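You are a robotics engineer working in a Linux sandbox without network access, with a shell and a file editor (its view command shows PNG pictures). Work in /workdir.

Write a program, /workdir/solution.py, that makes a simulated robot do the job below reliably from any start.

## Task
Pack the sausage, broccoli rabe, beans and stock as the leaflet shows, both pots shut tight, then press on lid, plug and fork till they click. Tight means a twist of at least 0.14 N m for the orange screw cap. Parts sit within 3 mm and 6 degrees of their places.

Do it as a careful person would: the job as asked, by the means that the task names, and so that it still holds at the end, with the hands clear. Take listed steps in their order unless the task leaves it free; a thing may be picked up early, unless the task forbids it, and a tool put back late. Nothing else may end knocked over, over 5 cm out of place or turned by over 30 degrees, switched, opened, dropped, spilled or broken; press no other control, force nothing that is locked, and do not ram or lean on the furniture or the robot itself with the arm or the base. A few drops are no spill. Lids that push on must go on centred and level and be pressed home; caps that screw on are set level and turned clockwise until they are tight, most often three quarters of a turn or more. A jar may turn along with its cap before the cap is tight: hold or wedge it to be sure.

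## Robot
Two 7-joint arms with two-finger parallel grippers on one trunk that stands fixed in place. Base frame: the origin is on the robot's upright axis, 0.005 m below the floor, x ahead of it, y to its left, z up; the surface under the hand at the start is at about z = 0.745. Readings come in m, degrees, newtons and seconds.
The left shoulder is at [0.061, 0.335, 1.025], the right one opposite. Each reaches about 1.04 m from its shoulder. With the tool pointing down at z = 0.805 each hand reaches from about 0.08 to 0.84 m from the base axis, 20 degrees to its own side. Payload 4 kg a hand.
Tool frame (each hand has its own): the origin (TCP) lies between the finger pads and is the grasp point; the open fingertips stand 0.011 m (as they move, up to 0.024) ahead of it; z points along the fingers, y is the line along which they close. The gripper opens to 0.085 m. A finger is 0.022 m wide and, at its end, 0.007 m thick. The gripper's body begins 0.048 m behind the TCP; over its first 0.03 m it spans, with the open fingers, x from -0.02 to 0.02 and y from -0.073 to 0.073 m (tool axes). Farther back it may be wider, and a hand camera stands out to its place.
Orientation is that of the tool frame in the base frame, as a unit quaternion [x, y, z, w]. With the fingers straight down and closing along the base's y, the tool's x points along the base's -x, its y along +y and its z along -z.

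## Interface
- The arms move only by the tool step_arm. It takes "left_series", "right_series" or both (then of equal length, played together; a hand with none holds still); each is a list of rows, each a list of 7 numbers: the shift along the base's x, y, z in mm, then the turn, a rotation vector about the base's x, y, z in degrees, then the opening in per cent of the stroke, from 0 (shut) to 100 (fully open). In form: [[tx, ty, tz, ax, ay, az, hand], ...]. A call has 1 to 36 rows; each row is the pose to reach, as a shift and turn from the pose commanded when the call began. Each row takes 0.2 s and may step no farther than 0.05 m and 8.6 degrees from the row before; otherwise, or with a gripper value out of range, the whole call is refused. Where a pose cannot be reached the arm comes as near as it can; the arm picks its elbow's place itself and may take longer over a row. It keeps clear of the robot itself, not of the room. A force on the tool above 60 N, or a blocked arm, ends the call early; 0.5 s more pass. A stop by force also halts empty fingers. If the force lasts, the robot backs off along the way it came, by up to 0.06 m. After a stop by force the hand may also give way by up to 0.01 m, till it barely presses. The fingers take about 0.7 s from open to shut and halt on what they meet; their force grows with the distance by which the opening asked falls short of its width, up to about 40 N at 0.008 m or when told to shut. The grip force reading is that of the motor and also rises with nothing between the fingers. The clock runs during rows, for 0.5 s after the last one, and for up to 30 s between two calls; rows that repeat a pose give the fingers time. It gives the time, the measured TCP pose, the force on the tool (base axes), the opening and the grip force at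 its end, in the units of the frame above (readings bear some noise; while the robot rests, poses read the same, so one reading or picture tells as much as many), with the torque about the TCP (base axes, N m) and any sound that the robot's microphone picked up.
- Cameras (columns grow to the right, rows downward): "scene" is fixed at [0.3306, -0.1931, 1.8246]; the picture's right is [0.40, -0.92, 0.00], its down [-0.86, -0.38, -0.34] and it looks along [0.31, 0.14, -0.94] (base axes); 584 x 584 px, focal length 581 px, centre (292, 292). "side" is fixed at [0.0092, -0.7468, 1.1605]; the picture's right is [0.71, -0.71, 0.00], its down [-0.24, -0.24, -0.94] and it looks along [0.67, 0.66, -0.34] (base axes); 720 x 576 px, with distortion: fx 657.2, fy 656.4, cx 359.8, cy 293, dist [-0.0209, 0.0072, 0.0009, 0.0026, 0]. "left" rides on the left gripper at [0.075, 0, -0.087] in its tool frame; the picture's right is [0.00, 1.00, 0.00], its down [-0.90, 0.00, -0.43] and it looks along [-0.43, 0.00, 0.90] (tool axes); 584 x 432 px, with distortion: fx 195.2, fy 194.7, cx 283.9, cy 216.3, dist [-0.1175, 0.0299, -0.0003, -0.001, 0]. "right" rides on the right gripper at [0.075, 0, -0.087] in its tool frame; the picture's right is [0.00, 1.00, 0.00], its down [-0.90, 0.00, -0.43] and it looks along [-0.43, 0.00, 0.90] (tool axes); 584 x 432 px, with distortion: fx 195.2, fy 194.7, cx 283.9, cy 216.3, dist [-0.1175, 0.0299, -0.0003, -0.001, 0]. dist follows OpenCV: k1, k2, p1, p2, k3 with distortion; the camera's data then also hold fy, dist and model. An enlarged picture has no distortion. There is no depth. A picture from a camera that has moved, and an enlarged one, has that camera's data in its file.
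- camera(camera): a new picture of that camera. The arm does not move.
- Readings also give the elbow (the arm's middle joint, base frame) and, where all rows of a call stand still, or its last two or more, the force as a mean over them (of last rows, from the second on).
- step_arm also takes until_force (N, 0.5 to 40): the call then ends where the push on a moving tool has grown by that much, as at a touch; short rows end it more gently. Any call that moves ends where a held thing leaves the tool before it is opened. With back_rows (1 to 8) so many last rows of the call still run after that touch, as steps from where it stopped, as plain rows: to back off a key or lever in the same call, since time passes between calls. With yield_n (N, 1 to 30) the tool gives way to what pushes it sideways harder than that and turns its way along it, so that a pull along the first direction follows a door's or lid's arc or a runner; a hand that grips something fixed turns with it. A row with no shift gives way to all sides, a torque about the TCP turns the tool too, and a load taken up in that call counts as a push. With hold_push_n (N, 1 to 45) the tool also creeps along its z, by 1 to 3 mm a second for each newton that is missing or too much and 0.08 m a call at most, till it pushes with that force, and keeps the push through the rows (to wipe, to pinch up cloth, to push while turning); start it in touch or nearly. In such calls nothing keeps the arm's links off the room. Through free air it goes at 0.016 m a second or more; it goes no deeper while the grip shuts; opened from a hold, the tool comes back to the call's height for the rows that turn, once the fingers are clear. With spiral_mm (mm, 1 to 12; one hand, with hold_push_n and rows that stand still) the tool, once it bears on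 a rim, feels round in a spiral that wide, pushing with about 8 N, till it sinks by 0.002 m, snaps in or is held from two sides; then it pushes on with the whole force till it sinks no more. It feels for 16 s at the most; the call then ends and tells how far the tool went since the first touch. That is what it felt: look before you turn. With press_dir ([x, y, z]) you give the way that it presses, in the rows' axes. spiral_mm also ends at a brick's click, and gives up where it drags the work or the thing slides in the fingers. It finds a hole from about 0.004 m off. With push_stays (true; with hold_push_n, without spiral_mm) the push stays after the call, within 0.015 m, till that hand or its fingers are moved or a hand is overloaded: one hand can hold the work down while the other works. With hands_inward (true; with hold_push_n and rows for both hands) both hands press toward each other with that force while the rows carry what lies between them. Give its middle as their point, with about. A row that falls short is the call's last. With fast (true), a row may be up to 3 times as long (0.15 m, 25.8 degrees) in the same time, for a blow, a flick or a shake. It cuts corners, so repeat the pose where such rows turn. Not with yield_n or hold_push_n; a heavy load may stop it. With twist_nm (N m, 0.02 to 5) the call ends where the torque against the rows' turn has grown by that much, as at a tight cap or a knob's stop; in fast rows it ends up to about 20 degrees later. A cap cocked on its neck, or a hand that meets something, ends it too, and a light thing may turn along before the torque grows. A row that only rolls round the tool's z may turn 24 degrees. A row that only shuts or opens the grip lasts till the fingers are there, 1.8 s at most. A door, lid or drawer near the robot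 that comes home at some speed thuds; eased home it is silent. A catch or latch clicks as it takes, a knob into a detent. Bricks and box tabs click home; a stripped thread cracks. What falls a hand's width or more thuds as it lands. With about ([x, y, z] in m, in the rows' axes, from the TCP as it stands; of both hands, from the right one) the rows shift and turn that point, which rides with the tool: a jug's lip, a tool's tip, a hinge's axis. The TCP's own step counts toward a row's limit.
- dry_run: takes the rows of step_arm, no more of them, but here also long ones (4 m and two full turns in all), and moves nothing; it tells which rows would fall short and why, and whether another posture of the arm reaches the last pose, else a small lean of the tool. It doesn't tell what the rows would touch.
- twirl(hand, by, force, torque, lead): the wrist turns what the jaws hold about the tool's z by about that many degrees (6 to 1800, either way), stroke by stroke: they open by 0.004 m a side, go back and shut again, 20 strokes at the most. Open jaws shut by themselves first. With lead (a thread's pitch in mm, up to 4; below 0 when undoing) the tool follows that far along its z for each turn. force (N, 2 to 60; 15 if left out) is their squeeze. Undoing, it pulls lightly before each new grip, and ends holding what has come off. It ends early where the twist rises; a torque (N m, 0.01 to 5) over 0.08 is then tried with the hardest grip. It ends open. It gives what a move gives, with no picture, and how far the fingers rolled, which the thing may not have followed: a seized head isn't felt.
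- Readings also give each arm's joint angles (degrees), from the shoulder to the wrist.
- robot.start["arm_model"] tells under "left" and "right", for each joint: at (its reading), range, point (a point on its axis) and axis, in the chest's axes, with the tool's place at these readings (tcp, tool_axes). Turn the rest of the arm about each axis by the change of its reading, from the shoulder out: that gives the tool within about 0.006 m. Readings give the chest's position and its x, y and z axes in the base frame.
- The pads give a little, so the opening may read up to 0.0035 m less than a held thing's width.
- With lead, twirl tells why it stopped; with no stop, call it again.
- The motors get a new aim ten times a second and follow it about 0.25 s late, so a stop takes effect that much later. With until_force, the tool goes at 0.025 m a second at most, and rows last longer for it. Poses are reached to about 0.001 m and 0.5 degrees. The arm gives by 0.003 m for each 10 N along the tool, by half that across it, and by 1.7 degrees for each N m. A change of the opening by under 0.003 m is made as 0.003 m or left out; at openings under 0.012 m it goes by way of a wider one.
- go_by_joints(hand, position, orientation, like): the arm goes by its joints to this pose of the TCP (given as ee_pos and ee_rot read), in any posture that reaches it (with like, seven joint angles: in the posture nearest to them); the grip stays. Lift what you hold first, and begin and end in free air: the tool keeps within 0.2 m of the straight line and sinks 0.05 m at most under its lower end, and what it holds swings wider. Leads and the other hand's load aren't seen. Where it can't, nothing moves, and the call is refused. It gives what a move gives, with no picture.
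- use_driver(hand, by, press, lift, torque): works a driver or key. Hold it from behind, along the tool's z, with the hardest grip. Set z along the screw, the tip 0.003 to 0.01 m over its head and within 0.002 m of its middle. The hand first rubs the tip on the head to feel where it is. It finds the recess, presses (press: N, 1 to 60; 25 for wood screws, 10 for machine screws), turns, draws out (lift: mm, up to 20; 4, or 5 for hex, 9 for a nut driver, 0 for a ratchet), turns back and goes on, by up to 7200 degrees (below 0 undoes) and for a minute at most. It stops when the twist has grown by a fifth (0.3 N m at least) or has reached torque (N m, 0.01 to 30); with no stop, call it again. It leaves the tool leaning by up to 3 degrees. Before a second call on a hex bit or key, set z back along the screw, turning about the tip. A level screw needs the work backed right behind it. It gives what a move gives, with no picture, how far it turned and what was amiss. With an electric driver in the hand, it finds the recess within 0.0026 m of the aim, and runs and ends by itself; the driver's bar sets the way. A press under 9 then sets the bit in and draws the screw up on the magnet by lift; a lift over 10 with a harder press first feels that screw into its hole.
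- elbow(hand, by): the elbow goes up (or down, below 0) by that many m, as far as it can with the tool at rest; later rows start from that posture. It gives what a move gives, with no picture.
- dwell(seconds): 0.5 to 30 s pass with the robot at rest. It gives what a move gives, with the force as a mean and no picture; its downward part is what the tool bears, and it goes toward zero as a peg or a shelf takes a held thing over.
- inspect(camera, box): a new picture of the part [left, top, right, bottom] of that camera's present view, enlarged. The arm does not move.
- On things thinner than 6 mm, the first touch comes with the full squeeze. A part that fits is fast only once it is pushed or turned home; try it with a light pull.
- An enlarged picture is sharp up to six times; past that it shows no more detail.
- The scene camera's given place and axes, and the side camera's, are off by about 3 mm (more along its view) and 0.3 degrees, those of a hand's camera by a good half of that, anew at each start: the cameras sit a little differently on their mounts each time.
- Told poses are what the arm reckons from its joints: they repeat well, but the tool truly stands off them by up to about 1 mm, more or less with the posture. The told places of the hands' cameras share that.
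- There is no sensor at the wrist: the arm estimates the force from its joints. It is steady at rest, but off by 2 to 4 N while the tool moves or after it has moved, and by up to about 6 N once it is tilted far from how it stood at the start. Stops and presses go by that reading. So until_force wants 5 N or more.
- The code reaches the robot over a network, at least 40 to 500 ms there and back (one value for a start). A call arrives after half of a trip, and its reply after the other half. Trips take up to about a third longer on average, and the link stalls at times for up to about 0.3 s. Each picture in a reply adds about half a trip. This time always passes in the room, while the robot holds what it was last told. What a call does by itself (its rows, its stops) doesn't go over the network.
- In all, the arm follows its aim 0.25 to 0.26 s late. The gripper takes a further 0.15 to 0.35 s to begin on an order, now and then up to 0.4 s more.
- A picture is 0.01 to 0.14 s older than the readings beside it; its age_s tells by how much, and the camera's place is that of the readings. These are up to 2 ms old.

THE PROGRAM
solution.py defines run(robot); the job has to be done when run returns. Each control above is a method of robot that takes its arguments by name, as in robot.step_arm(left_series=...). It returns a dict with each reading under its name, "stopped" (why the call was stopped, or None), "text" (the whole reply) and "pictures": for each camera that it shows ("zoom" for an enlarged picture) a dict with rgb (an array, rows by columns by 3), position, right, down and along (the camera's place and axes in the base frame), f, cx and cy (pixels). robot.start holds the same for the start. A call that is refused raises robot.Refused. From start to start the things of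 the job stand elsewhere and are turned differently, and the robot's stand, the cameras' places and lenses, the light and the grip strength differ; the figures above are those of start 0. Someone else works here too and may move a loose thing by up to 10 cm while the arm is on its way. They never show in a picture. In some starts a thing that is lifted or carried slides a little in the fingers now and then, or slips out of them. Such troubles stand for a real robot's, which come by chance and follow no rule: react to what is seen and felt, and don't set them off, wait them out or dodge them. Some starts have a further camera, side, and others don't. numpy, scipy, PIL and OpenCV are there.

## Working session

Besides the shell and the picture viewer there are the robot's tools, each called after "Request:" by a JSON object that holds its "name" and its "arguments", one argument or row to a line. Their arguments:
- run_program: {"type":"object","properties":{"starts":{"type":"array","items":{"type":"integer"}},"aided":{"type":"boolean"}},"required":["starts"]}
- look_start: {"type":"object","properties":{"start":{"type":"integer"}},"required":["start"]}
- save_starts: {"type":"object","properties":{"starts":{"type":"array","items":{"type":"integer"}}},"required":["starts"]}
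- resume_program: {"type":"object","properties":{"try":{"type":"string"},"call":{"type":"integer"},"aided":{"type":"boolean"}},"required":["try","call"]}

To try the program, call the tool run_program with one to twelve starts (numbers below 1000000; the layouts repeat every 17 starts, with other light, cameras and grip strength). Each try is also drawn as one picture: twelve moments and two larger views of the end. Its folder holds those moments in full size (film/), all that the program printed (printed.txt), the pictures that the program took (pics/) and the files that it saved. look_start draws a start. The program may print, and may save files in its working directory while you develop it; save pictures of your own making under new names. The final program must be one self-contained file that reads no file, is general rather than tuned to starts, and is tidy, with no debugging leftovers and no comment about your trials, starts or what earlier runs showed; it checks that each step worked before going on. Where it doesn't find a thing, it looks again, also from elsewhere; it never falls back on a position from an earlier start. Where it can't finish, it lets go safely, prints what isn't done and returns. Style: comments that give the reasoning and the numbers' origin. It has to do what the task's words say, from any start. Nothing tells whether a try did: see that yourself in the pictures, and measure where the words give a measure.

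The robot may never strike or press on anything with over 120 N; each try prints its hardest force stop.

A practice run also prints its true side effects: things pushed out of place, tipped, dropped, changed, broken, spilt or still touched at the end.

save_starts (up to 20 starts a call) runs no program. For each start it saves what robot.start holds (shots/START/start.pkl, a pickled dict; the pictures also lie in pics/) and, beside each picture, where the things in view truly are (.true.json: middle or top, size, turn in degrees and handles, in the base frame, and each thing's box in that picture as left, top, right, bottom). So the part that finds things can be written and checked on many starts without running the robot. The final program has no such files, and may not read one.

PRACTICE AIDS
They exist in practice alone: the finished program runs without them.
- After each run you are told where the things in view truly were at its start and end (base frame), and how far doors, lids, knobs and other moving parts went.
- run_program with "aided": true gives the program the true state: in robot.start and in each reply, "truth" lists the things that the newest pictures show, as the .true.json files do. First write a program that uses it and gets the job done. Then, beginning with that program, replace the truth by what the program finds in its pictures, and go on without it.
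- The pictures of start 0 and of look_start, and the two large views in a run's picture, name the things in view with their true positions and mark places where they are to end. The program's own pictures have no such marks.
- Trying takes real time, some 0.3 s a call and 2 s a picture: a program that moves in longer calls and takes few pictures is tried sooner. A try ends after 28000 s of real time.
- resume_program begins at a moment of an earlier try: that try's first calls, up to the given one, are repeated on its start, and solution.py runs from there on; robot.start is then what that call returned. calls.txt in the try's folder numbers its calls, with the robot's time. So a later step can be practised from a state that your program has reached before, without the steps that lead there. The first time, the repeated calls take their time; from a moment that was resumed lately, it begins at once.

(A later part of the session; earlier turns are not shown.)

```bash
cd /workdir && cat src/10_geometry* src/20_parts* src/30_arm*
```

```text
"""Pack the supper box as its leaflet shows.

Order: dividers, sausages, broccoli rabe, both pots, the pots' lids, then the box lid, plug and
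fork. Every part goes the same way: it is found by colour and shape, its outline is fitted in
close pictures of a hand camera, a grip is planned that suits both its spot and its place, it is
measured again in the fingers, set down by feel, and looked at once the fingers are off it.

Units are millimetres, degrees and newtons. A pose is a 4 x 4 matrix.
"""
import contextlib
import copy
import itertools
import re
from dataclasses import dataclass, replace
from functools import cached_property, lru_cache

import cv2
import numpy as np
from scipy.spatial import KDTree
from scipy.spatial.transform import Rotation


class Setback(Exception):
    """A step did not go as planned; it may be tried again after a fresh look."""


# ------------------------------------------------------------------------------------ geometry

inv = np.linalg.inv
norm = np.linalg.norm


def shift(x=0.0, y=0.0, z=0.0):
    pose = np.eye(4)
    pose[:3, 3] = x, y, z
    return pose


def turn(x=0.0, y=0.0, z=0.0):
    """The pose that turns by this rotation vector."""
    pose = np.eye(4)
    pose[:3, :3] = cv2.Rodrigues(np.radians(np.array([x, y, z], float)))[0]
    return pose


def apply(pose, points):
    return np.asarray(points, float) @ pose[:3, :3].T + pose[:3, 3]


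def moved(pose, by):
    """The pose shifted by by[:3] and turned about its own origin by by[3:], in base axes."""
    out = turn(*by[3:]) @ pose
    out[:3, 3] = pose[:3, 3] + by[:3]
    return out


def between(start, end):
    """The shift and turn that take one pose to another: the inverse of moved."""
    spin = Rotation.from_matrix(end[:3, :3] @ start[:3, :3].T).as_rotvec(degrees=True)
    return np.r_[end[:3, 3] - start[:3, 3], spin]


def apart(one, other):
    """The distance between two poses as seen from above."""
    return norm(one[:2, 3] - other[:2, 3])


def wrap(angle, period=360):
    return (angle + period / 2) % period - period / 2


def heading(vector):
    return np.degrees(np.arctan2(vector[..., 1], vector[..., 0]))


def lean(axis):
    """The level rotation vector that tips the vertical onto this axis."""
    across = np.array([-axis[1], axis[0], 0.0])
    return across / max(norm(across), 1e-9) * np.degrees(np.arctan2(norm(across), axis[2]))


def tilt(pose):
    return norm(lean(pose[:3, 2]))


def levelled(pose):
    return moved(pose, np.r_[0, 0, 0, -lean(pose[:3, 2])])


def grid(xs, ys, zs):
    return np.array(list(itertools.product(xs, ys, zs)), float)


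def rings(*levels, at=(0, 0), count=64):
    """Points round the z axis, one circle for each (radius, height)."""
    angle = np.linspace(0, 2 * np.pi, count, endpoint=False)
    return np.vstack([np.c_[at[0] + radius * np.cos(angle), at[1] + radius * np.sin(angle),
                            np.full(count, height)] for radius, height in levels])


def slab(half_x, half_y, corner, *heights):
    """Points round a rectangle with rounded corners, at each height."""
    circles = rings(*[(corner, height) for height in heights], count=12)
    return np.vstack([circles + [x * (half_x - corner), y * (half_y - corner), 0]
                      for x in (-1, 1) for y in (-1, 1)])


def block(xs, ys, zs, corner=0.0):
    """A solid: middle, half sizes and the radius of its upright edges."""
    ends = np.array([xs, ys, zs], float)
    return np.r_[ends.mean(1), np.ptp(ends, axis=1) / 2, corner]


def drum(radius, zs, at=(0, 0)):
    return block(at[0] + np.array([-radius, radius]), at[1] + np.array([-radius, radius]), zs,
                 radius)


def distance(points, solids):
    """From each point to the nearest of the solids; below zero inside one."""
    solids = np.asarray(solids)
    corner = solids[:, 6]
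    beyond = np.abs(points[:, None] - solids[:, :3]) - solids[:, 3:6]

    def joined(a, b):
        return np.hypot(np.maximum(a, 0), np.maximum(b, 0)) + np.minimum(np.maximum(a, b), 0)

    level = joined(beyond[..., 0] + corner, beyond[..., 1] + corner) - corner
    return joined(level, beyond[..., 2]).min(1)
# --------------------------------------------------------------------------------------- parts

@dataclass(frozen=True)
class Colour:
    """A wedge in the plane of log(red / green) and log(blue / green). Shade and gloss move a
    colour along the ray from grey, so the wedge lies on that ray. Light is log(green) against
    the table's. The figures are read off pictures of the parts."""
    hue: float
    strength: tuple
    light: tuple = (-9, 9)
    spread: float = 0.1
    gloss: float = 0.0      # how much paler it may be where a lamp is mirrored in it

    def match(self, tones):
        cos, sin = np.cos(np.radians(self.hue)), np.sin(np.radians(self.hue))
        along = tones[..., 0] * cos + tones[..., 1] * sin
        across = np.abs(tones[..., 1] * cos - tones[..., 0] * sin)
        width = 0.05 + self.spread * np.abs(along)
        palest = self.strength[0] - self.gloss * np.clip(tones[..., 2] * 4 - 1.2, 0, 1)
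        inside = np.minimum.reduce([along - palest, self.strength[1] - along,
                                    width - across]) / (0.8 * width)
        lit = np.minimum(tones[..., 2] - self.light[0], self.light[1] - tones[..., 2]) / 0.3
        return np.float32(np.clip(0.5 + np.minimum(inside, lit), 0, 1))


BLUE = Colour(146, (0.065, 0.24))
CREAM = Colour(297, (0.02, 0.28), (-0.8, 9))
PAPER = Colour(300, (0.02, 0.17), (-0.5, 9))
WOOD = Colour(303, (0.28, 0.85), (-0.45, 9))
TEAL = Colour(183, (0.22, 1.3), spread=0.25)
BROWN = Colour(318, (0.32, 0.85), (-1.4, 0.2))
LEAF = Colour(250, (0.19, 2.0), (-9, 0.35), spread=0.27)
BEIGE = Colour(296, (0.15, 0.45), (-0.7, 9))
YELLOW = Colour(289, (0.30, 1.6), gloss=0.16)
GREEN = Colour(237, (0.30, 1.3))
ORANGE = Colour(312, (0.60, 1.7), spread=0.13)
RED = Colour(352, (0.45, 1.6), spread=0.15)
GREY = Colour(146, (-0.06, 0.06), (-9, -0.1))
DARK = Colour(300, (-1, 1), (-9, -0.1), spread=2)


@dataclass(frozen=True, eq=False)
class Edge:
    """The outline of some convex pieces taken together. The colour lies inside it, or round it
    for a 'window'. A 'rim' is brighter than what lies outside it. A 'line' is brighter than both
    sides, and too faint to get near by. A 'patch' has edges of its own inside, so only its colour
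    tells where it ends."""
    colour: Colour
    pieces: list
    sort: str = "body"


@dataclass(frozen=True, eq=False)
class Kind:
    """A sort of thing, with its origin under its middle. All sizes are measured in pictures."""
    name: str
    edges: list
    solids: list
    period: int = 0         # the turn after which it looks the same again; 0 if it is round
    rough: float = 0.2      # how far its outline may stray from the model
    marks: list = None      # edges that tell its two ends apart
    tips: tuple = (1, 1)    # whether its outline shows a tilt about its length, and its width
    upright: "Kind" = None  # for a part that has fallen over: the part,
    rest: np.ndarray = None     # and its pose as it lies

    @cached_property
    def points(self):
        return np.vstack([piece for edge in self.edges for piece in edge.pieces])

    @cached_property
    def shell(self):
        """Points all round the solids, no more than some 15 mm apart."""
        points = []
        for x, y, z, half_x, half_y, half_z, corner in self.solids[:5]:
            loop = cv2.convexHull(np.float32(slab(half_x, half_y, corner, 0)[:, :2]))[:, 0]
            for a, b in zip(loop, np.roll(loop, -1, axis=0)):
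                for at in np.linspace(a, b, int(norm(b - a) / 15) + 1, endpoint=False):
                    points += [(x + at[0], y + at[1], z + up * half_z) for up in (-1, 1)]
        return np.array(points)

    @cached_property
    def bounds(self):
        solids = np.array(self.solids)
        return (solids[:, :3] - solids[:, 3:6]).min(0), (solids[:, :3] + solids[:, 3:6]).max(0)

    @property
    def height(self):
        return self.bounds[1][2]

    def fallen(self, rest, period, tips=(0, 1), edges=None, marks=()):
        def laid(edges):
            return [Edge(edge.colour, [apply(rest, piece) for piece in edge.pieces], edge.sort)
                    for edge in edges]

        x, y, z = np.sort(apply(rest, self.shell), axis=0)[[0, -1]].T
        solid = block(x, y, (0, z[1]), 0 if period else x[1])
        return Kind(self.name, laid(edges or self.edges), [solid], period, self.rough, laid(marks),
                    tips, self, rest)


@dataclass(eq=False)
class Thing:
    kind: Kind
    pose: np.ndarray
    odd: bool = False       # it may lie anyhow, so it has to be looked at from two sides
    examined: bool = False  # and that has been done
    clicked: bool = False
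    corrections: int = 0    # how often it was to be set right in its place


def capsule(radius, half_length):
    levels = [(radius * np.cos(angle), end * (half_length - radius + radius * np.sin(angle)))
              for end in (-1, 1) for angle in np.radians([0, 20, 40, 60, 80])]
    return apply(turn(y=90), rings(*levels, count=24))


# The box's x points to its pot end and its y to the bean side; the lid's axes are the same.
LANES = (-54, 0, 54)
SLOTS = (-14.9, 52.6)
BEAN_RING, STOCK_RING, VENT = (88.8, 40), (88.8, -42), (-70, 45)
FLOOR, RIM, LID_TOP = 4.0, 56.0, 60.7

WALLS = ([block((-126, 126), (y * 85.2, y * 88), (0, RIM)) for y in (-1, 1)]
         + [block((x * 123.2, x * 126), (-88, 88), (0, RIM)) for x in (-1, 1)])
FITTINGS = ([block((-106, -34), (lane + y * 14.3, lane + y * 16.7), (0, 13))
             for lane in LANES for y in (-1, 1)]
            + [block((-8.5, 46.5), (y * 25.8, y * 28.2), (0, 13)) for y in (-1, 1)]
            + [block((x - 6.5, x + 6.5), (y * 79, y * 86), (0, 49)) for x in SLOTS for y in (-1, 1)]
            + [drum(28.4, (0, 11.3), BEAN_RING), drum(25, (0, 11.3), STOCK_RING)])

BOX = Kind("box",
           [Edge(CREAM, [slab(125.7, 87.7, 4, 4, 55.7)], "rim")],
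           [block((-126, 126), (-88, 88), (0, FLOOR))] + WALLS + FITTINGS, 360,
           marks=[Edge(CREAM, [rings((28.4, 11.3), at=BEAN_RING),
                               rings((25, 11.3), at=STOCK_RING)], "rim")])
DIVIDER = Kind("divider", [Edge(TEAL, [slab(83.8, 2, 0.8, 0.5, 45.5)])],
               [block((-84, 84), (-2, 2), (0, 46))], 180, tips=(0, 1))
SAUSAGE = Kind("sausage", [Edge(BROWN, [capsule(13.1, 47.8) + [0, 0, 12.5]])],
               [block((-47, 47), (-12, 12), (0, 25), 10)], 180, 0.6, tips=(0, 1))
BUNDLE = Kind("broccoli rabe",
              [Edge(LEAF, [rings((18.7, 4.8), (19.9, 13.6), (17.6, 23.4))], "patch")],
              [drum(20, (0, 28))], rough=0.8, tips=(0, 0))
# The pots are clear: what shows is their filling, and the bean pot's rim as a faint line.
BEANS = Kind("bean pot",
             [Edge(BEIGE, [rings((24, 0.7), (23.3, 29.1))]), Edge(BEIGE, [rings((25, 36))], "line")],
             [drum(25.5, (0, 36))], rough=0.3)
STOCK = Kind("stock pot", [Edge(YELLOW, [rings((20.2, 28.8))], "patch")],
             [drum(21, (0, 30)), drum(17.3, (30, 44))], rough=0.4)
POT_LID = Kind("green lid", [Edge(GREEN, [rings((28.4, 0), (28.4, 13.2))])], [drum(28.5, (0, 15))])
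CAP = Kind("orange cap", [Edge(ORANGE, [rings((21, 0.6), (21.3, 9), (19.9, 14.8))])],
           [drum(21, (0, 15))])
LID = Kind("box lid",
           [Edge(TEAL, [slab(129.3, 91.3, 2, 0, 10.5)]),
            Edge(TEAL, [slab(118.5, 80.5, 0.1, 12.7)], "window")],
           [block((-130, 130), (-92, 92), (0, 12.7)), block((-40, 40), (-7, 7), (0, 34))]
           + [block((x - 4, x + 4), (y - 2, y + 2), (0, 24)) for x in (-40, 20) for y in (-43, -61)],
           360, marks=[Edge(Colour(175, (0.15, 1.3), spread=0.3), [rings((8.8, 12.7), at=VENT)])])
PLUG = Kind("plug",
            [Edge(RED, [rings((8.9, 3.5), (8.9, 7.5)), rings((6.9, 8), (6.9, 17.1), (5, 20))],
                  "patch")],
            [drum(9, (0, 20))])
FORK = Kind("fork",
            [Edge(GREY, [grid((-69.8, 24), (-6.7, 6.7), (1.5, 11)),
                         grid((23.9, 69.7), (-10.7, 10.7), (5.5, 7.5))])],
            [block((-70, 22), (-7, 7), (0, 13)), block((22, 70), (-11, 11), (0, 8))],
            360, 0.3, tips=(0, 1))
# The rack is known by the two dividers that stand in it, 40 mm apart and 5 mm up.
IN_RACK = (shift(0, -20, 5), shift(0, 20, 5))
RACK = Kind("rack", [Edge(TEAL, [apply(slot, DIVIDER.points) for slot in IN_RACK])],
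            [block((-52, 52), (-32, 32), (0, 18))], 180)
# The leaflet leans back by 30 degrees; its origin is at its foot, and steps stand in for it.
LEAFLET = Kind("leaflet",
               [Edge(PAPER, [apply(shift(z=3) @ turn(y=30), grid([0], (-210, 210), (0, 300)))])],
               [block((z * 0.577, 170), (-210, 210), (0, z + 20)) for z in range(0, 260, 20)],
               360, 2.0)
BOARD = Kind("board", [Edge(WOOD, [slab(104, 98, 3, 0, 12)])],
             [block((-104, 104), (-98, 98), (0, 12))], 180, 1.2)
RING = Kind("wooden ring", [Edge(WOOD, [rings((16, 0), (16, 10))])], [drum(16, (0, 12))])
FOOD = (SAUSAGE, BUNDLE)

# How parts lie once they have fallen over. The plug rests on its flange and its knob. Which end
# of a pot is the open one shows by the clear stretch beyond its filling.
FALLEN = {kind.upright: kind for kind in (
    DIVIDER.fallen(shift(0, 23, 2) @ turn(x=90), 180, (1, 1)),
    FORK.fallen(turn(y=-2.4) @ shift(0, 6.5, 10) @ turn(x=90), 360),
    BUNDLE.fallen(shift(-14, 0, 19) @ turn(y=90), 360, (0, 0)),
    PLUG.fallen(shift(z=7.8) @ turn(y=99) @ shift(z=-11), 360),
    BEANS.fallen(shift(-15, 0, 24.7) @ turn(y=88), 360, edges=BEANS.edges[:1],
                 marks=[Edge(BEIGE, [rings((24, 0), (25.3, 36))])]),
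    STOCK.fallen(shift(-15, 0, 21) @ turn(y=91), 360,
                 edges=[Edge(YELLOW, [rings((19.6, 1.5), (19.6, 28.8))], "patch")],
                 marks=[Edge(YELLOW, [rings((21, 0), (21, 30)), rings((17.3, 30), (17.3, 44))])]))}
INVERTED = {kind: kind.fallen(shift(z=kind.height) @ turn(x=180), kind.period, kind.tips)
            for kind in (BUNDLE, POT_LID, CAP, FORK)}
# One hand can't turn these upright, so they are passed to the other.
PASSED = (FALLEN[DIVIDER], FALLEN[FORK], *INVERTED.values())


def postures(kind):
    """The kinds as which a part may be met with, as far as their outlines differ."""
    kind = kind.upright or kind
    return [kind, FALLEN[kind]] if kind in FALLEN else [kind]


@dataclass(frozen=True)
class Hold:
    """A way to hold a kind of part."""
    tip: float              # height of the fingertips over the part's foot
    width: float            # what the jaws read on it
    squeeze: float          # the opening asked for; food dents from 7 N, and 2 mm short gives 6
    free: float             # the least opening that lets it go
    shifts: tuple = (0,)    # where along the pads the part may be taken, the best first
    pitch: float = 45       # how far the hand may lean when it puts the part in its place
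    drops: tuple = (0,)     # from how high it may be let go, where the fingers lack room
< truncated lines 344-358 >
...3, 41.5, 35, 46, pitch=20)],
    LID: [Hold(15.5, 13, 0, 22), Hold(15.5, 79, 60, 85, angle=90, cost=8)],     # by its handle
    PLUG: [Hold(9.5, 13, 0, 20)],
    FORK: [Hold(2.5, 13, 0, 20, (-20,))],       # there the fingers come down between the clips
    BOX: [Hold(38, 2, 0, 12, (18,), 30, aside=y) for y in (-86.5, 86.5)],       # by a long wall
    # What is to be passed on is held so that the other hand has room: the fork by its head.
    FALLEN[DIVIDER]: [Hold(tip, 45, 30, 52, (-45, 45, -68, 68), cost=cost)
                      for tip, cost in ((-5, 0), (1, 8))],
    FALLEN[FORK]: [Hold(6, 2, 0, 16, (38,))],
    INVERTED[FORK]: [Hold(2.5, 21, 0, 28, (35,))],
    INVERTED[BUNDLE]: [Hold(10, 37.5, 35, 42)],
    INVERTED[POT_LID]: [Hold(3, 57, 52, 61)],
    INVERTED[CAP]: [Hold(3, 41.5, 35, 46)],
    FALLEN[BUNDLE]: [Hold(9, 37.5, 35, 42, (4,))],
    FALLEN[BEANS]: [Hold(13, 49.5, 45, 55, (7,))],
    FALLEN[STOCK]: [Hold(9, 41.5, 36, 47, (4,))],
    FALLEN[PLUG]: [Hold(1.6, 14, 0, 22, (8,))],
}


@dataclass(frozen=True, eq=False)
class Place:
    """Where a part ends, in the box's axes."""
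    kind: Kind
    pose: np.ndarray
    proud: float = 3.0      # how much higher it may stand once it has entered its seat
    push: float = 0.0       # the first push on a part that clicks home


# The leaflet's steps in their order. Within a step the order is free.
STEPS = [
    [Place(DIVIDER, shift(x, 0, FLOOR) @ turn(z=90)) for x in SLOTS],
    [Place(SAUSAGE, shift(-70, lane, FLOOR)) for lane in LANES],
    [Place(BUNDLE, shift(18.8, lane, FLOOR)) for lane in LANES],
    [Place(BEANS, shift(*BEAN_RING, FLOOR)), Place(STOCK, shift(*STOCK_RING, FLOOR))],
    [Place(POT_LID, shift(*BEAN_RING, 30), 4.5, 18), Place(CAP, shift(*STOCK_RING, 37.5), 6.5)],
    [Place(LID, shift(z=LID_TOP - 12.7), 4.5, 30)],
    [Place(PLUG, shift(*VENT, LID_TOP - 3.5), 2.5, 20)],
    [Place(FORK, shift(10, -52, LID_TOP), 6.0, 22)],
]
PLACES = [place for step in STEPS for place in step]

# From close by a camera often sees only the box's long sides; the dividers then fix the rest.
DIVIDED_BOX = Kind("box", BOX.edges + [Edge(TEAL, [apply(place.pose, DIVIDER.points)])
                                       for place in STEPS[0]], BOX.solids, 360)

HOVER = 60.0        # the hand looks at a part, and comes down on it, from this far above
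CAP_START = 40.0    # the cap's first turn, in the jaws; there is no room for them to go round
ON_CAP = 18.0       # the opening at which both fingertips stand on the cap's top
STRAY = 45.0        # how far the box may end from where it stood; the task allows 50
NEAR_ENOUGH = 0.8   # share of the allowed offset; the rest is for the error in measuring it
TIGHT = 0.16        # N m; the task asks for 0.14
# ---------------------------------------------------------------------------------------- arms

DOWN = turn(x=180)          # fingers straight down, camera toward +x
STROKE = 85.0
PAD_HALF = 11.0             # half a finger's width
PAD_THICK = 7.5
WRIST = 309.6               # from the wrist's centre to the TCP, by the arm model
SPAN = (252.0, 729.0)       # shoulder to wrist with the elbow just inside its range of 2..145
TWIST_LIMIT = 160.0         # the last joint stops at 175
BEND_LIMIT = 108.0          # the wrist bends to 117
UPPER_ARM, FOREARM = 420.8, 314.3


def tip_ahead(gap):
    """How far the fingertips stand ahead of the TCP: they swing on 57.5 mm links, from 11 mm
    when open to 24 mm when shut."""
    return np.sqrt(57.5 ** 2 - (gap / 2 - 5.7) ** 2) - 33.0


def hand_pieces(gap):
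    """The corners of the gripper's convex pieces in the tool frame, as its camera shows them:
    a pad, its narrower back, and the knuckle that flares out from 38 mm above the tip."""
    tip, inner = tip_ahead(gap), gap / 2
    finger = [grid((-PAD_HALF, PAD_HALF), (inner, inner + PAD_THICK), (tip, tip - 37.5)),
              grid((-7.5, 7.5), (inner + PAD_THICK, inner + 13.3), (tip - 6.5, tip - 38)),
              np.vstack([grid((-13.5, 13.5), (inner + 2, inner + 13.3), [tip - 38]),
                         grid((-13.5, 13.5), (inner + 2, inner + 31.5), [tip - 48])]),
              np.vstack([grid((-20, 20), (inner + 2, inner + 31.5), [tip - 48]),
                         grid((-20, 20), (5, max(63, inner + 31.5)), [-80])])]
    return finger + [piece * [1, -1, 1] for piece in finger] + [
        grid((-20, 20), (-40, 40), (-48, -80))]


@lru_cache(maxsize=None)
def hand_points(gap):
    """Points on the hand for clearance checks: close enough on the fingers that no rib of the
    box fits between two of them, sparser on the palm, the wrist and the camera."""
    points = []
    for piece in hand_pieces(gap):
        for a, b in itertools.combinations(range(8), 2):
            if a ^ b in (1, 2, 4):
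                low = min(piece[a, 2], piece[b, 2]) > tip_ahead(gap) - 49
                count = int(norm(piece[a] - piece[b]) / (3.5 if low else 12)) + 2
                points.append(np.linspace(piece[a], piece[b], count))
    camera = grid((-23, 0, 23), (-23, 0, 23), (2, -26))
    points += [rings((40, -78), (48, -130), (48, -190), (48, -250), count=10),
               apply(shift(75, 0, -87) @ turn(y=-25.5), camera)]
    return np.unique(np.vstack(points).round(2), axis=0)


class Arm:
    """One arm. It keeps the commanded pose, because rows count from that and not from the
    measured one."""

    def __init__(self, robot, side):
        self.robot, self.side = robot, side
        self.reading = robot.start
        self.aim, self.opening = self.pose, min(self.gap, STROKE)
        self.clicks = 0
        self.hold = None        # how the jaws last shut on a part
        self.outward = outward = 1 if side == "left" else -1
        self.shoulder = np.array([60.0, 330.0 * outward, 1024.7])
        # Beside the trunk the arm hides nothing of the table from the scene camera.
        self.home = shift(250, 650 * outward, 1000) @ turn(z=60 * outward) @ DOWN

    def read(self, name):
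        return np.array(self.reading[f"{self.side}_{name}"], float)

    @property
    def pose(self):
        pose = shift(*self.read("ee_pos") * 1000)
        pose[:3, :3] = Rotation.from_quat(self.read("ee_rot")).as_matrix()
        return pose

    @property
    def gap(self):
        return float(self.read("finger_gap")) * 1000

    @property
    def force(self):
        return self.read("wrist_force")

    def twist(self, poses):
        """The tool's turn against the line from the shoulder: near enough the last joint's."""
        yaw = np.arctan2(poses[..., 1, 0] + poses[..., 0, 1], poses[..., 0, 0] - poses[..., 1, 1])
        return wrap(np.degrees(yaw) - heading(poses[..., :3, 3] - self.shoulder))

    def polar(self, pose):
        """Azimuth, radius and height about the shoulder, then the tool's lean and twist."""
        offset = pose[:2, 3] - self.shoulder[:2]
        tipped = lean(apply(turn(z=-heading(offset)), -pose[:3, 2]))
        return np.r_[heading(offset), norm(offset), pose[2, 3], tipped[:2], self.twist(pose)]

    def from_polar(self, azimuth, radius, height, lean_x, lean_y, twist):
        return (shift(*self.shoulder[:2]) @ turn(z=azimuth) @ shift(radius, 0, height)
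                @ turn(lean_x, lean_y) @ turn(z=twist) @ DOWN)

    def wrist(self, poses):
        return poses[..., :3, 3] - WRIST * poses[..., :3, 2] - self.shoulder

    def reaches(self, poses, rise=0.0, spare=0.0):
        """Whether each pose, and the one that much above it, can be had with the elbow up."""
        wrist = self.wrist(poses)
        spans = norm([wrist, wrist + [0, 0, rise]], axis=-1)
        span = np.clip(spans[0], *SPAN)[..., None]
        along = wrist / span
        up = np.array([0, 0, 1.0]) - along[..., 2:] * along
        cos = (FOREARM ** 2 + span ** 2 - UPPER_ARM ** 2) / (2 * FOREARM * span)
        forearm = cos * along - np.sqrt(1 - cos ** 2) * up / norm(up, axis=-1, keepdims=True)
        return (((spans > SPAN[0] + spare) & (spans < SPAN[1] - spare)).all(0)
                & ((forearm * poses[..., :3, 2]).sum(-1) > np.cos(np.radians(BEND_LIMIT)))
                & (np.abs(self.twist(poses)) < TWIST_LIMIT - spare))

    def within_reach(self, pose):
        """The pose, drawn level toward the shoulder or away from it as far as the arm needs."""
        wrist = self.wrist(pose)
        span = np.clip(norm(wrist), SPAN[0] + 2, SPAN[1] - 2)
        level = np.sqrt(span ** 2 - wrist[2] ** 2)
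        return shift(*wrist[:2] * (level / norm(wrist[:2]) - 1)) @ pose

    def follow(self, poses, **guards):
        """Goes through the poses, one row each. False if it was stopped on the way."""
        for first in range(0, len(poses), 24):      # keeps a call's turn under half a circle
            some = poses[first:first + 24]
            rows = [[*map(float, between(self.aim, pose)), float(self.opening / STROKE * 100)]
                    for pose in some]
            self.reading = self.robot.step_arm(**{f"{self.side}_series": rows}, **guards)
            text = self.reading["text"]
            self.clicks += bool(re.search("^heard.*(snap|click)", text, re.MULTILINE))
            if self.reading["stopped"] or "out of reach" in text:
                self.aim = self.pose
                return False
            self.aim = some[-1]
        return True

    def towards(self, goal, step):
        way = between(self.aim, goal)
        count = int(max(norm(way[:3]) / step, norm(way[3:]) / 7)) + 1
        return [moved(self.aim, way * (row + 1) / count) for row in range(count)]

    def line(self, goal, step=15.0, rest=1, **guards):
        """Goes straight to the goal and rests there for some rows, as the arm follows late."""
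        return self.follow(self.towards(goal, step) + [goal] * rest, **guards)

    def route(self, goal, height, inward=0.0):
        """Poses up to the height, round the shoulder and down to the goal, bowed inward by that
        much. Going by azimuth and twist keeps the last joint off its stop; starting and ending
        softly keeps open pots calm."""
        start, end = self.polar(self.aim), self.polar(goal)
        if abs(start[5]) > 140 and start[5] * self.outward * self.read("joint angles")[6] > 0:
            start[5] -= 360 * np.sign(start[5])     # the joint is wound the other way round
        corners = np.array([start, start, end, end])
        corners[1:3, 2] = np.maximum(corners[1:3, 2], height)
        poses = []
        for a, b, bow in zip(corners, corners[1:], (0, inward, 0)):
            way = b - a
            length = norm([np.radians(way[0]) * max(a[1], b[1]), abs(way[1]) + np.pi * bow, way[2]])
            angle = abs(way[0] + way[5]) + norm(way[3:5]) + abs(way[0]) * np.radians(
                max(norm(a[3:5]), norm(b[3:5])))
            if length > 0.5 or angle > 0.2:
                speed = np.convolve(np.ones(int(max(length / 40, angle / 6.5)) + 1), np.ones(3))
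                for share in np.cumsum(speed) / speed.sum():
                    polar = a + way * share
                    polar[1] -= bow * np.sin(np.pi * share)
                    poses.append(self.within_reach(self.from_polar(*polar)))
        return poses + [goal] * 2

    def lower(self, goal, slow):
        """Straight down to the goal or to a touch, the last stretch at 7 mm a second so that the
        touch is gentle. 6 N is just above what the force reading strays by."""
        slow = np.clip(self.aim[2, 3] - goal[2, 3], 0, slow)
        poses = [shift(z=height) @ goal for height in np.arange(0, slow, 1.4)[::-1]]
        return self.follow(self.towards(shift(z=slow) @ goal, 5) + poses + [goal], until_force=6.0)

    def rise(self, by):
        return self.line(self.within_reach(shift(z=by) @ self.aim))

    def loaded(self, force):
        """The aim that makes the tool, now just touching, push down with about that force.
        The arm gives by 1 mm for each newton at 870 mm from the shoulder and less nearer in. It
        also gives outward; aiming a third as far inward keeps the box from sliding."""
        azimuth, radius = self.polar(self.aim)[:2]
        depth = force * radius / 870
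        return shift(*apply(turn(z=azimuth), [-0.33 * depth, 0, -depth])) @ self.aim

    def push(self, force):
        """Pushes what the jaws hold down, then eases off where it has got to."""
        start = self.aim
        self.line(self.loaded(force), step=4)
        self.line(shift(z=min(self.pose[2, 3] - start[2, 3], 0)) @ start, step=8)

    def press(self, force):
        """One push, too short for the arm to take itself for blocked, and back to a bare touch."""
        start, way = self.aim, between(self.aim, self.loaded(force))
        shares = (0.15, 0.35, 0.55, 0.8, 1, 1, 0.6, 0.3, 0.1, 0)
        if not self.follow([moved(start, way * share) for share in shares]):
            self.line(start)

    def jaws(self, gap):
        """Sets the opening and waits for the fingers, which may begin up to 0.75 s late."""
        gap = min(gap, STROKE)
        if abs(gap - self.opening) < 0.1:
            return
        self.opening = gap
        self.follow([self.aim] * 3)
        for _ in range(4):
            before = self.gap
            if abs(before - gap) < 1 and self.read("gripper_force") < 3:
                break
            self.follow([self.aim])
            if abs(self.gap - before) < 0.4:
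                break

    def grip(self, hold):
        """Shuts the jaws on a part no harder than it needs: a bundle is up to 4 mm narrower one
        way than another. The jaws make no step under 3 mm, so each new try starts from open."""
        self.hold = hold
        for tighter in (0, 1.2, 2.4, 3.6) if hold.squeeze else (0,):
            if tighter:
                self.jaws(hold.free)
            self.jaws(hold.squeeze - tighter)
            if self.read("gripper_force") > 4.6:
                break
        if not self.holds():
            self.jaws(hold.free)
        return self.holds()

    def holds(self):
        return (max(0.87 * self.hold.width - 1.5, 0.6) < self.gap < self.hold.width + 5.5
                and self.read("gripper_force") > 2)

    def raise_elbow(self):
        """Turning the tool lets the elbow sink sideways; the reach checks assume it is up."""
        if abs(self.read("joint angles")[2]) > 20 and apart(self.aim, self.home) > 20:
            self.reading = self.robot.elbow(hand=self.side, by=0.3)

    def unwind(self):
        """At home: back to the plain posture, shoulder forward and elbow up. A move by the joints
        swings the hand about, so it is made nowhere else."""
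        self.reading = self.robot.go_by_joints(
            hand=self.side, position=(self.home[:3, 3] / 1000).tolist(),
            orientation=Rotation.from_matrix(self.home[:3, :3]).as_quat().tolist(),
            like=[-60.0 * self.outward, 11.0, 0.0, 103.0, 0.0, 66.0, 0.0])
        self.aim = self.pose if self.reading["stopped"] else self.home
```

```bash
cd /workdir && sed -n 205,236p src/20_parts.py && cat src/60_bench.py
```

```text
@dataclass(frozen=True)
class Hold:
    """A way to hold a kind of part."""
    tip: float              # height of the fingertips over the part's foot
    width: float            # what the jaws read on it
    squeeze: float          # the opening asked for; food dents from 7 N, and 2 mm short gives 6
    free: float             # the least opening that lets it go
    shifts: tuple = (0,)    # where along the pads the part may be taken, the best first
    pitch: float = 45       # how far the hand may lean when it puts the part in its place
    drops: tuple = (0,)     # from how high it may be let go, where the fingers lack room
    aside: float = 0        # how far off the part's middle the jaws meet
    angle: float = 0        # the pads' turn from the part's length
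    cost: float = 0


HOLDS = {
    DIVIDER: [Hold(26, 3, 0, 12, (0, -25, 25))],
    # Right beside the board a sausage can only be taken at half its height.
    SAUSAGE: [Hold(tip, 24, 22, 29, (0, -12, 12, -24, 24), drops=(0, 3, 5, 7, 10, 14), cost=cost)
              for tip, cost in ((7, 0), (13, 12))],
    BUNDLE: [Hold(15, 37.5, 35, 42, drops=(0, 2, 4, 7))],
    BEANS: [Hold(24, 50, 46, 55, pitch=30)],
    STOCK: [Hold(33, 34, 29, 41, pitch=30)],
    POT_LID: [Hold(3, 57, 52, 61, pitch=30)],
    CAP: [Hold(3, 41.5, 35, 46, pitch=20)],
    LID: [Hold(15.5, 13, 0, 22), Hold(15.5, 79, 60, 85, angle=90, cost=8)],     # by its handle
    PLUG: [Hold(9.5, 13, 0, 20)],
    FORK: [Hold(2.5, 13, 0, 20, (-20,))],       # there the fingers come down between the clips
    BOX: [Hold(38, 2, 0, 12, (18,), 30, aside=y) for y in (-86.5, 86.5)],       # by a long wall
    # What is to be passed on is held so that the other hand has room: the fork by its head.
    FALLEN[DIVIDER]: [Hold(tip, 45, 30, 52, (-45, 45, -68, 68), cost=cost)
                      for tip, cost in ((-5, 0), (1, 8))],
# ------------------------------------------------------------------------- the bench, and plans

@dataclass
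class Grip:
    hold: Hold
    pose: np.ndarray        # the tool's, in the part's axes
    cost: float = 0


@dataclass
class Plan:
    """A grip, and the poses in which the part is taken and left. These are turned so that the
    grip suits them, which makes no odds to a part that is round or alike at both ends."""
    cost: float
    arm: Arm
    grip: Grip
    take: np.ndarray
    leave: np.ndarray
    goal: np.ndarray        # where the part is to end, whichever way round
    then: "Plan" = None     # how the other hand goes on, if it takes the part over


@lru_cache(maxsize=None)
def grips(kind, placing):
    """The ways to hold a kind of part, the best first. The hand leans only about the line along
    which the jaws close, so that the pads stay flat on the part; it then pivots on the pads' lower
    corner. With the camera underneath it can't lean as far."""
    found = []
    for hold, pitch in itertools.product(HOLDS[kind], (0, -10, 10, -20, 20, -30, 30, -45, 45, -60)):
        corner = np.sign(pitch) * PAD_HALF
        hand = (shift(corner * (1 - abs(pitch) / 65), 0, hold.tip) @ turn(y=pitch) @ DOWN
                @ shift(-corner, 0, -tip_ahead(hold.width)))
        if abs(pitch) <= hold.pitch or not placing:
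            found += [Grip(hold, shift(along, hold.aside) @ turn(z=hold.angle + end) @ hand,
                           hold.cost + abs(pitch) / 5 + 2 * ((rank + 1) // 2))
                      for rank, along in enumerate(hold.shifts)
                      for end in range(0, kind.period or 1, 180)]
    return sorted(found, key=lambda grip: grip.cost)


@lru_cache(maxsize=None)
def symmetries(kind, leaving):
    """Costs and turns that leave a part as it was. A sausage may also be rolled a little, and a
    bundle stood on the edge of its foot, from where it falls flat."""
    rolls = [(0, np.eye(4))]
    if kind is SAUSAGE:
        rolls += [(abs(roll) / 4, shift(z=12.5) @ turn(x=roll) @ shift(z=-12.5))
                  for roll in (-7, 7, -14, 14)]
    if kind is BUNDLE and leaving:
        rolls += [(5, shift(z=2.7) @ turn(x=roll)) for roll in (-8, 8)]
    costs, turns = zip(*[(cost, turn(z=angle) @ roll) for cost, roll in rolls
                         for angle in range(0, 360, kind.period or 15)])
    return np.array(costs), np.array(turns)


def nearest(arms, pose):
    return min(arms, key=lambda arm: arm.polar(pose)[1])


class Bench:
    """What is known of the table and the things on it."""

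    def __init__(self):
        self.level = 740.0      # the table top, until a hand camera has measured it
        self.things = []        # all that is not packed, the box too
        self.packed = []        # places that are filled
        self.ghosts = []        # what the scene camera showed and a close look did not
        self.upset = False      # whether anything may have fallen or been moved by now
        self.overview = None    # the last scene picture with the arms out of the way

    def all(self, kind):
        return [thing for thing in self.things if kind in (thing.kind, thing.kind.upright)]

    @property
    def box(self):
        return self.all(BOX)[0]

    @property
    def top(self):
        """What a carried part has to pass over."""
        return self.level + max([RIM] + [place.pose[2, 3] + place.kind.height
                                         for place in self.packed])

    def wanted(self, kind):
        return sum(place.kind is kind and place not in self.packed for place in PLACES)

    def box_sign(self):
        """What shows where the box stands, and its pose on the box."""
        if not self.wanted(LID):
            return LID, shift(z=LID_TOP - 12.7)
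        return BOX if self.wanted(DIVIDER) else DIVIDED_BOX, np.eye(4)

    def in_box(self, thing):
        x, y, _ = apply(inv(self.box.pose), thing.pose[:3, 3])
        return thing.kind is not BOX and abs(x) < 126 and abs(y) < 88

    def move_box(self, pose):
        """Takes in the box's new pose; what lies in it or on it has gone along."""
        change = pose @ inv(self.box.pose)
        for thing in [self.box, *filter(self.in_box, self.things)]:
            thing.pose = change @ thing.pose

    def add(self, thing, eye):
        """Takes in a thing seen from afar. If it stands on something, it is nearer along the line
        of sight than it seemed."""
        if thing.kind in HOLDS and thing.kind not in (LID, DIVIDER):
            ground, sight = self.ground(thing), eye - thing.pose[:3, 3]
            rise = max(np.median(ground), ground.mean()) - self.level
            thing.pose = shift(*sight * rise / sight[2]) @ thing.pose
        thing.odd = self.upset or bool(thing.kind.upright)
        self.things.append(thing)

    def lose(self, thing, how):
        """Forgets where a thing is, and gives the setback to raise."""
        self.things.remove(thing)
        self.ghosts.append(thing)
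        return Setback(f"the {thing.kind.name} {how}")

    def haunted(self, thing):
        """Whether a close look has twice failed to find such a thing at its spot."""
        return sum(ghost.kind is thing.kind and apart(ghost.pose, thing.pose) < 15
                   for ghost in self.ghosts) > 1

    def misfit(self, thing, place):
        """How far a part is from a place, as a share of the task's 3 mm and 6 degrees. A sausage
        may roll 2.3 mm to a rail whatever is done, so that counts for less."""
        off = between(place.pose, inv(self.box.pose) @ thing.pose @ min(
            symmetries(thing.kind, False)[1][:360 // (thing.kind.period or 15)],
            key=lambda spin: -(thing.pose @ spin)[:3, 0] @ (self.box.pose @ place.pose)[:3, 0]))
        off *= [1, 0.7, 1, 0, 1, 1] if thing.kind is SAUSAGE else [1] * 5 + [thing.kind.period > 0]
        return max(norm(off[:2]) / 3, norm(off[3:]) / 6, (off[2] - place.proud) / 3,
                   90 / 6 * bool(thing.kind.upright))

    def others(self, but):
        contents = [Thing(place.kind, self.box.pose @ place.pose) for place in self.packed]
        return [thing for thing in self.things + contents if thing is not but]

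    def mask(self, view, but=None):
        """Leaves all that is known out of a picture, but for what is under the box lid: something
        may lie over that."""
        for thing in self.others(but):
            if thing in self.things or self.wanted(LID):
                view.cover(thing.kind, thing.pose)
        return view

    def clearance(self, points, others):
        """The least distance from the points to the other things, up to 30 mm."""
        least = 30.0
        for thing in others:
            local = apply(inv(thing.pose), points)
            low, high = thing.kind.bounds
            near = local[((local > low - least) & (local < high + least)).all(1)]
            if len(near):
                least = min(least, distance(near, thing.kind.solids).min())
                if least < -1:
                    break
        return least

    def ground(self, thing):
        """The level of what lies under a thing, at points all round it."""
        points = apply(thing.pose, thing.kind.shell * 1.1)
        levels = np.full(len(points), self.level)
        for other in self.others(thing):
            if other.kind in (BOARD, LID, BOX, RACK):
                base = other.kind.solids[0]
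                over = distance(apply(inv(other.pose), points) * [1, 1, 0] + [0, 0, 1], [base]) < 0
                levels[over] = np.maximum(levels[over], other.pose[2, 3] + base[2] + base[5])
        return levels

    def bears(self, thing, kind, pose):
        """Whether a thing could rest so: flat on the table, or else on or against something."""
        shell = apply(pose, kind.shell)
        height, slack = shell[:, 2].min() - self.level, 5 + 4 * kind.rough
        return tilt(pose) < 60 and height > -slack and (
            height < slack and tilt(pose) < 12 or self.clearance(shell, self.others(thing)) < slack)

    def screens(self, kind):
        """What may hide a thing's outline from a hand camera."""
        if kind is DIVIDED_BOX:     # the food
            return [(self.box.pose, [block((-122, 122), (-85, 85), (0, 40))])]
        if kind in (BOX, LID):
            return []
        return [(self.box.pose, WALLS)] + [
            (thing.pose, thing.kind.solids) for thing in self.others(None)
            if thing.kind is RACK or thing.kind is DIVIDER and thing not in self.things]

    def room(self, tool, gap, others):
        """The hand's clearance. The table may come close, as its height is well known."""
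        points = apply(tool, hand_points(round(gap)))
        lowest = apply(tool, hand_points(round(max(gap - 8, 0))))[:, 2].min()
        return -99 if min(lowest, points[:, 2].min()) < self.level + 0.7 else self.clearance(
            points, others)

    def stance(self, arm, kind, grip, pose, others, leaving, spare):
        """(cost, stance) of the best way to have the part at a pose in this grip, or None.
        To take a part the jaws want more room, as its spot is less sure than its place."""
        hold, best = grip.hold, None
        gap = min(hold.free + (0 if leaving else 2), STROKE)
        sweeps = (0, -CAP_START / 2, -CAP_START) if leaving and kind is CAP else (0,)
        others = [other for other in others
                  if apart(other.pose, pose) < 170 + norm(other.kind.bounds[1][:2])]
        if not kind.period and tilt(pose) > 3:      # of a tipped one, start with its y level
            pose = pose @ turn(z=heading(pose[2, :2]))
        costs, turns = symmetries(kind, leaving)
        if kind.upright and tilt(pose @ kind.rest) < 1:     # it is being stood up
            costs, turns = symmetries(kind.upright, False)
            turns = kind.rest @ turns @ inv(kind.rest)
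        tools = np.array([pose @ turns @ turn(z=sweep) @ grip.pose for sweep in sweeps])
        costs = (costs + np.abs(arm.twist(tools[0])) / 60
                 + np.maximum(norm(arm.wrist(tools[0]), axis=1) - 600, 0) / 60)
        if apart(arm.aim, pose) < 60:       # a hand that is there already should not swing round
            cos = (np.einsum("nij,ij->n", tools[0][:, :3, :3], arm.aim[:3, :3]) - 1) / 2
            costs = costs + np.minimum(np.degrees(np.arccos(np.clip(cos, -1, 1))) / 10, 4)
        for index in sorted(np.flatnonzero(arm.reaches(tools, HOVER, spare).all(0)),
                            key=costs.item):
            for drop in hold.drops if leaving else (0,):
                cost = costs[index] + drop / 2
                if best and cost >= best[0]:
                    break
                room = min(self.room(shift(z=drop) @ tool, gap, others) for tool in tools[:, index])
                cost += max((2 if leaving else 7) - room, 0)
                if room > 0.3 and (not best or cost < best[0]) and (
                        leaving or self.room(tools[0, index], hold.width, others) > -0.5):
                    best = cost, shift(z=drop) @ pose @ turns[index]
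        return best

    def plan(self, arms, thing, goal, placing, spare=6.0):
        """The best plan to bring a thing to a pose in one grip, or None."""
        others, best = self.others(thing), None
        for grip, arm in itertools.product(grips(thing.kind, placing), arms):
            if best and grip.cost >= best.cost:
                break
            take = self.stance(arm, thing.kind, grip, thing.pose, others, False, spare)
            leave = take and self.stance(arm, thing.kind, grip, goal, others, True, spare / 2)
            if leave and (not best or grip.cost + take[0] + leave[0] < best.cost):
                best = Plan(grip.cost + take[0] + leave[0], arm, grip, take[1], leave[1], goal)
        return best

    def bare(self, kind, pose):
        """Whether the scene picture shows table, board or a known part all round a thing's foot."""
        view = self.overview
        foot = apply(pose, kind.shell[::4] * (1 + 8 / kind.bounds[1] * [1, 1, 0]))
        tones = view.tones(view.colours(foot[None]))[0]
        return ((np.maximum(WOOD.match(tones) * (foot[:, 2] > self.level + 6), BLUE.match(tones)) > 0.3)
                | view.under(view.covered, view.pixels(foot))).mean() > 0.95

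    def spots(self, thing, kind):
        """(clearance, pose) for the free spots to set a thing down, on the table or the board."""
        if kind is LID:       # too large for those, but it lies well across the open box
            return [(30, self.box.pose @ shift(z=RIM) @ turn(z=angle))
                    for angle in (-45, 45, -90, 90, -135, 135)]
        if kind is DIVIDER:   # it stands nowhere but in its rack
            return [(30, rack.pose @ slot) for rack in self.all(RACK) for slot in IN_RACK
                    if all(apart(rack.pose @ slot, other.pose) > 15
                           for other in self.all(DIVIDER) if other is not thing)]
        others, found = self.others(thing), []
        for x, y, angle in grid(range(250, 800, 25), range(-550, 551, 25),
                                range(0, min(kind.period, 180) or 1, 45)):
            pose = shift(x, y, self.level) @ turn(z=angle + heading(thing.pose[:3, 0]))
            boards = [board for board in self.all(BOARD) if (np.abs(apply(
                inv(board.pose) @ pose, kind.shell)) < BOARD.bounds[1] - 8)[:, :2].all()]
            pose = shift(z=BOARD.height * len(boards)) @ pose
            room = self.bare(kind, pose) and self.clearance(
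                apply(pose, kind.shell), [other for other in others if other not in boards])
            if room > 10:
                found += [(room, pose @ turn(z=end)) for end in range(0, kind.period or 1, 180)]
        return found

    def relay(self, arms, thing, goal):
        """A plan that brings a thing to a free spot from which it can go on to its goal: for
        the other hand to take it, or for a new grip. A fallen part is stood up there, the hand
        leaning one way to take it and the other to leave it; failing that, it is laid down so
        that it can be. The lid may have to be turned round by stages."""
        def awkward(spot):
            return max(abs(nearest(arms, end).polar(spot[1])[1] - 500)
                       for end in (thing.pose, goal)) - 8 * spot[0]

        def by_way_of(kind, onward):
            spots = [pose for _, pose in sorted(self.spots(thing, kind), key=awkward)]
            plans = []
            for spot in spots[:12] + spots[12::len(spots) // 80 * 2 + 1]:
                then = onward(Thing(kind, spot))
                first = then and self.plan(
                    arms, thing, spot if kind is thing.kind else spot @ inv(thing.kind.rest), False)
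                if first:
                    first.cost += then.cost + 6
                    plans.append(first)
                    if len(plans) == 4:
                        break
            return min(plans, key=lambda plan: plan.cost, default=None)

        rest, kind = self.without(thing), thing.kind
        if kind in PASSED:
            return by_way_of(kind, lambda part: rest.plan_hand_over(arms, part, goal))
        plan = by_way_of(kind.upright or kind, lambda part: rest.plan(arms, part, goal, True, 12))
        if not plan and kind.upright:
            return by_way_of(kind, lambda part: rest.plan(arms, part, part.pose @ inv(kind.rest),
                                                          False, 25))
        if not plan and kind is LID:
            return next(filter(None, (self.plan(arms, thing, spot, False)
                                      for _, spot in self.spots(thing, LID))), None)
        return plan

    def plan_hand_over(self, arms, thing, goal):
        """A plan to hold a fallen part out to the other hand, which brings it to its goal. Each
        hand leans to its side by half the turn that the part needs. They meet in front of the
        box, where the table is under them."""
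        def ways(arm, kind, pose, leaving):
            found = ((grip, self.stance(arm, kind, grip, pose, others, leaving, 3))
                     for grip in grips(kind, True))
            return [Plan(grip.cost + way[0], arm, grip, way[1], way[1], goal) for grip, way
                    in itertools.islice(((grip, way) for grip, way in found if way), 6)]

        def room_between(*tools):
            one, other = (apply(tool, hand_points(round(plan.grip.hold.free + 8))[::3])
                          for tool, plan in zip(tools, (first, then)))
            return KDTree(one).query(other, distance_upper_bound=20)[0].min()

        part, others, plans = thing.kind.upright, self.others(thing), []
        x, y = self.box.pose[:2, 3]
        for giver, taker in (arms, arms[::-1]):
            firsts = ways(giver, thing.kind, thing.pose, False)
            for first, then, end in itertools.product(
                    firsts, firsts and ways(taker, part, goal, True), (0, 180)):
                offer = (shift(min(x - 170, 520), np.clip(y, -120, 120), self.level + 150)
                         @ turn(x=-tilt(thing.kind.rest) / 2 * giver.outward) @ turn(z=end))
                held, tool = offer @ thing.kind.rest, offer @ first.grip.pose
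                if held[2, 2] < -0.1:       # on its side it looks alike either way up
                    held = held @ shift(z=part.height) @ turn(x=180)
                for spin in range(0, 360, part.period or 90) if tool[0, 0] > 0 else ():
                    take = held @ turn(z=spin)
                    if giver.reaches(tool) and taker.reaches(take @ then.grip.pose, 0, 15):
                        room = min(room_between(tool, take @ then.grip.pose), 20)
                        cost = (first.cost + then.cost + 20 - room
                                + abs(taker.twist(take @ then.grip.pose)) / 30)
                        if room > 4:
                            plans.append(replace(first, cost=cost, leave=offer,
                                                 then=replace(then, take=take)))
        return min(plans, key=lambda plan: plan.cost, default=None)

    def way_out(self, arms, thing, arm, tool):
        """The shortest shift along its ground after which a thing that is hemmed in can be taken,
        with the tool on top of it, or None. What may roll goes lengthwise only. The rack is light
        enough to be pushed ahead, if it has to be."""
        def after(way):
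            racks = [Thing(RACK, shift(*way * pushed) @ rack.pose) for rack in self.all(RACK)]
            return [other for other in self.others(thing) if other.kind is not RACK] + racks

        kind, shell = thing.kind, apply(shift(z=2) @ thing.pose, thing.kind.shell)
        rolls = kind is SAUSAGE or kind.period and kind.upright and not kind.upright.period
        tight = min(self.clearance(shell, self.others(thing)), 1) - 1.5
        for (far, pushed), side in itertools.product(
                ((15, 0), (30, 0), (50, 0), (25, 1), (STRAY, 1), (75, 0), (110, 0), (150, 0)),
                range(0, 360, 180 if rolls else 30)):
            way = apply(turn(z=heading(thing.pose[:3, 0]) + side), [far, 0, 0])
            end = shift(*way * 0.9) @ thing.pose
            if (arm.reaches(shift(*way) @ tool)
                    and (self.in_box(thing) or far <= STRAY or self.bare(kind, end))
                    and all(self.clearance(shell + part, after(part)) > tight
                            and self.room(shift(*part) @ tool, 0, after(part)) > 0.5
                            for part in np.linspace(way, way / 4, 4))
                    and any(self.stance(hand, kind, grip, end, after(way), False, 10)
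                            for grip in grips(kind, True) for hand in arms)):
                return way
        return None

    def choose(self, arms, places):
        """The next move toward filling one of these places: a thing, a plan, and the place,
        which is None if the thing only goes to a free spot for now. A part that lies astray in
        the box goes first, as it is in the others' way."""
        pairs = [(thing, place) for place in places for thing in self.all(place.kind)]
        moves = []
        for thing, place in [pair for pair in pairs if self.in_box(pair[0])] or pairs:
            goal = self.box.pose @ place.pose
            plan = (self.plan_hand_over(arms, thing, goal) if thing.kind in PASSED else
                    None if thing.kind.upright else self.plan(arms, thing, goal, True))
            cost = plan.cost if plan else 1000
            if self.in_box(thing) or thing.kind is DIVIDER:     # one isn't carried over the other
                cost += apart(thing.pose, goal if self.in_box(thing) else self.box.pose) / 2
            moves.append((cost, thing, plan, place))
        _, thing, plan, place = min(moves, key=lambda move: move[0])
        # A bundle that leans can't be taken squarely enough, so it first goes on the flat.
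        if plan and thing.kind is BUNDLE and tilt(thing.pose) > 0.5:
            plan.cost += 100
        if not plan or plan.cost > (100 if plan.then or self.in_box(thing) else 12):
            relay = self.relay(arms, thing, self.box.pose @ place.pose)
            if relay and (not plan or relay.cost < plan.cost):
                return thing, relay, None
        return thing, plan, place

    def plan_slide(self, arms, goal):
        """A plan to slide the box to a pose; its contents go along."""
        kind, on_box = self.box_sign()
        kind = LID if kind is LID else BOX
        take, leave = self.box.pose @ on_box, goal @ on_box
        others = [thing for thing in self.others(self.box) if thing.kind is not kind]
        plans = [Plan(grip.cost + abs(arm.twist(take @ grip.pose)) / 60, arm, grip, take, leave, goal)
                 for grip, arm in itertools.product(grips(kind, True), arms)
                 if arm.reaches(np.array([take, leave]) @ grip.pose, HOVER, 4).all()
                 and self.room(take @ grip.pose, min(grip.hold.free + 8, STROKE), others) > 2]
        return min(plans, key=lambda plan: plan.cost, default=None)

    def without(self, thing):
        bench = copy.copy(self)
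        bench.things = [other for other in self.things if other is not thing]
        return bench

    def effort(self, arms, box):
        """What the remaining work in and right beside the box would cost, were it to stand there.
        What can't be got at counts 100."""
        def cost_of(part, arms, others, leaving):
            return next((grip.cost + way[0] for grip in grips(part.kind, True)
                         for arm in arms if (way := self.stance(
                             arm, part.kind, grip, part.pose, others, leaving, 5))), 100)

        others = self.all(LEAFLET) + [Thing(BOX, box)]
        total = sum(cost_of(part, arms, others + self.all(BOARD), False)
                    for part in self.all(SAUSAGE) + self.all(FORK)
                    if self.clearance(apply(part.pose, part.kind.shell), others) < 25)
        for place in PLACES:
            part = Thing(place.kind, box @ place.pose)
            if place not in self.packed:
                total += cost_of(part, arms, others, True)
            others.append(part)
        return total

    def handier(self, arms):
        """A pose nearer the robot to which the box can slide so that more of its places come
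        within reach, or None. Short slides are preferred: they need not be undone."""
        box = self.box
        best = (self.effort(arms, box.pose) - 50, None)
        if best[0] < 50:
            return None
        others = [thing for thing in self.things if thing is not box]
        for far, side, angle in grid((25, 42, 70, 100), (0, -30, 30, -60, 60), (0, -10, 10, -22, 22)):
            way = np.r_[apply(turn(z=heading(-box.pose[:2, 3]) + side), [far, 0, 0]), 0, 0, angle]
            if all(self.clearance(apply(moved(box.pose, way * share), BOX.shell), others) > 7 * share
                   for share in (1, 0.65, 0.3)) and self.plan_slide(arms, moved(box.pose, way)):
                pose = moved(box.pose, way)
                cost = self.effort(arms, pose) + abs(angle) / 3 + 25 * (far > STRAY)
                best = min(best, (cost, pose), key=lambda pair: pair[0])
        return best[1]
```

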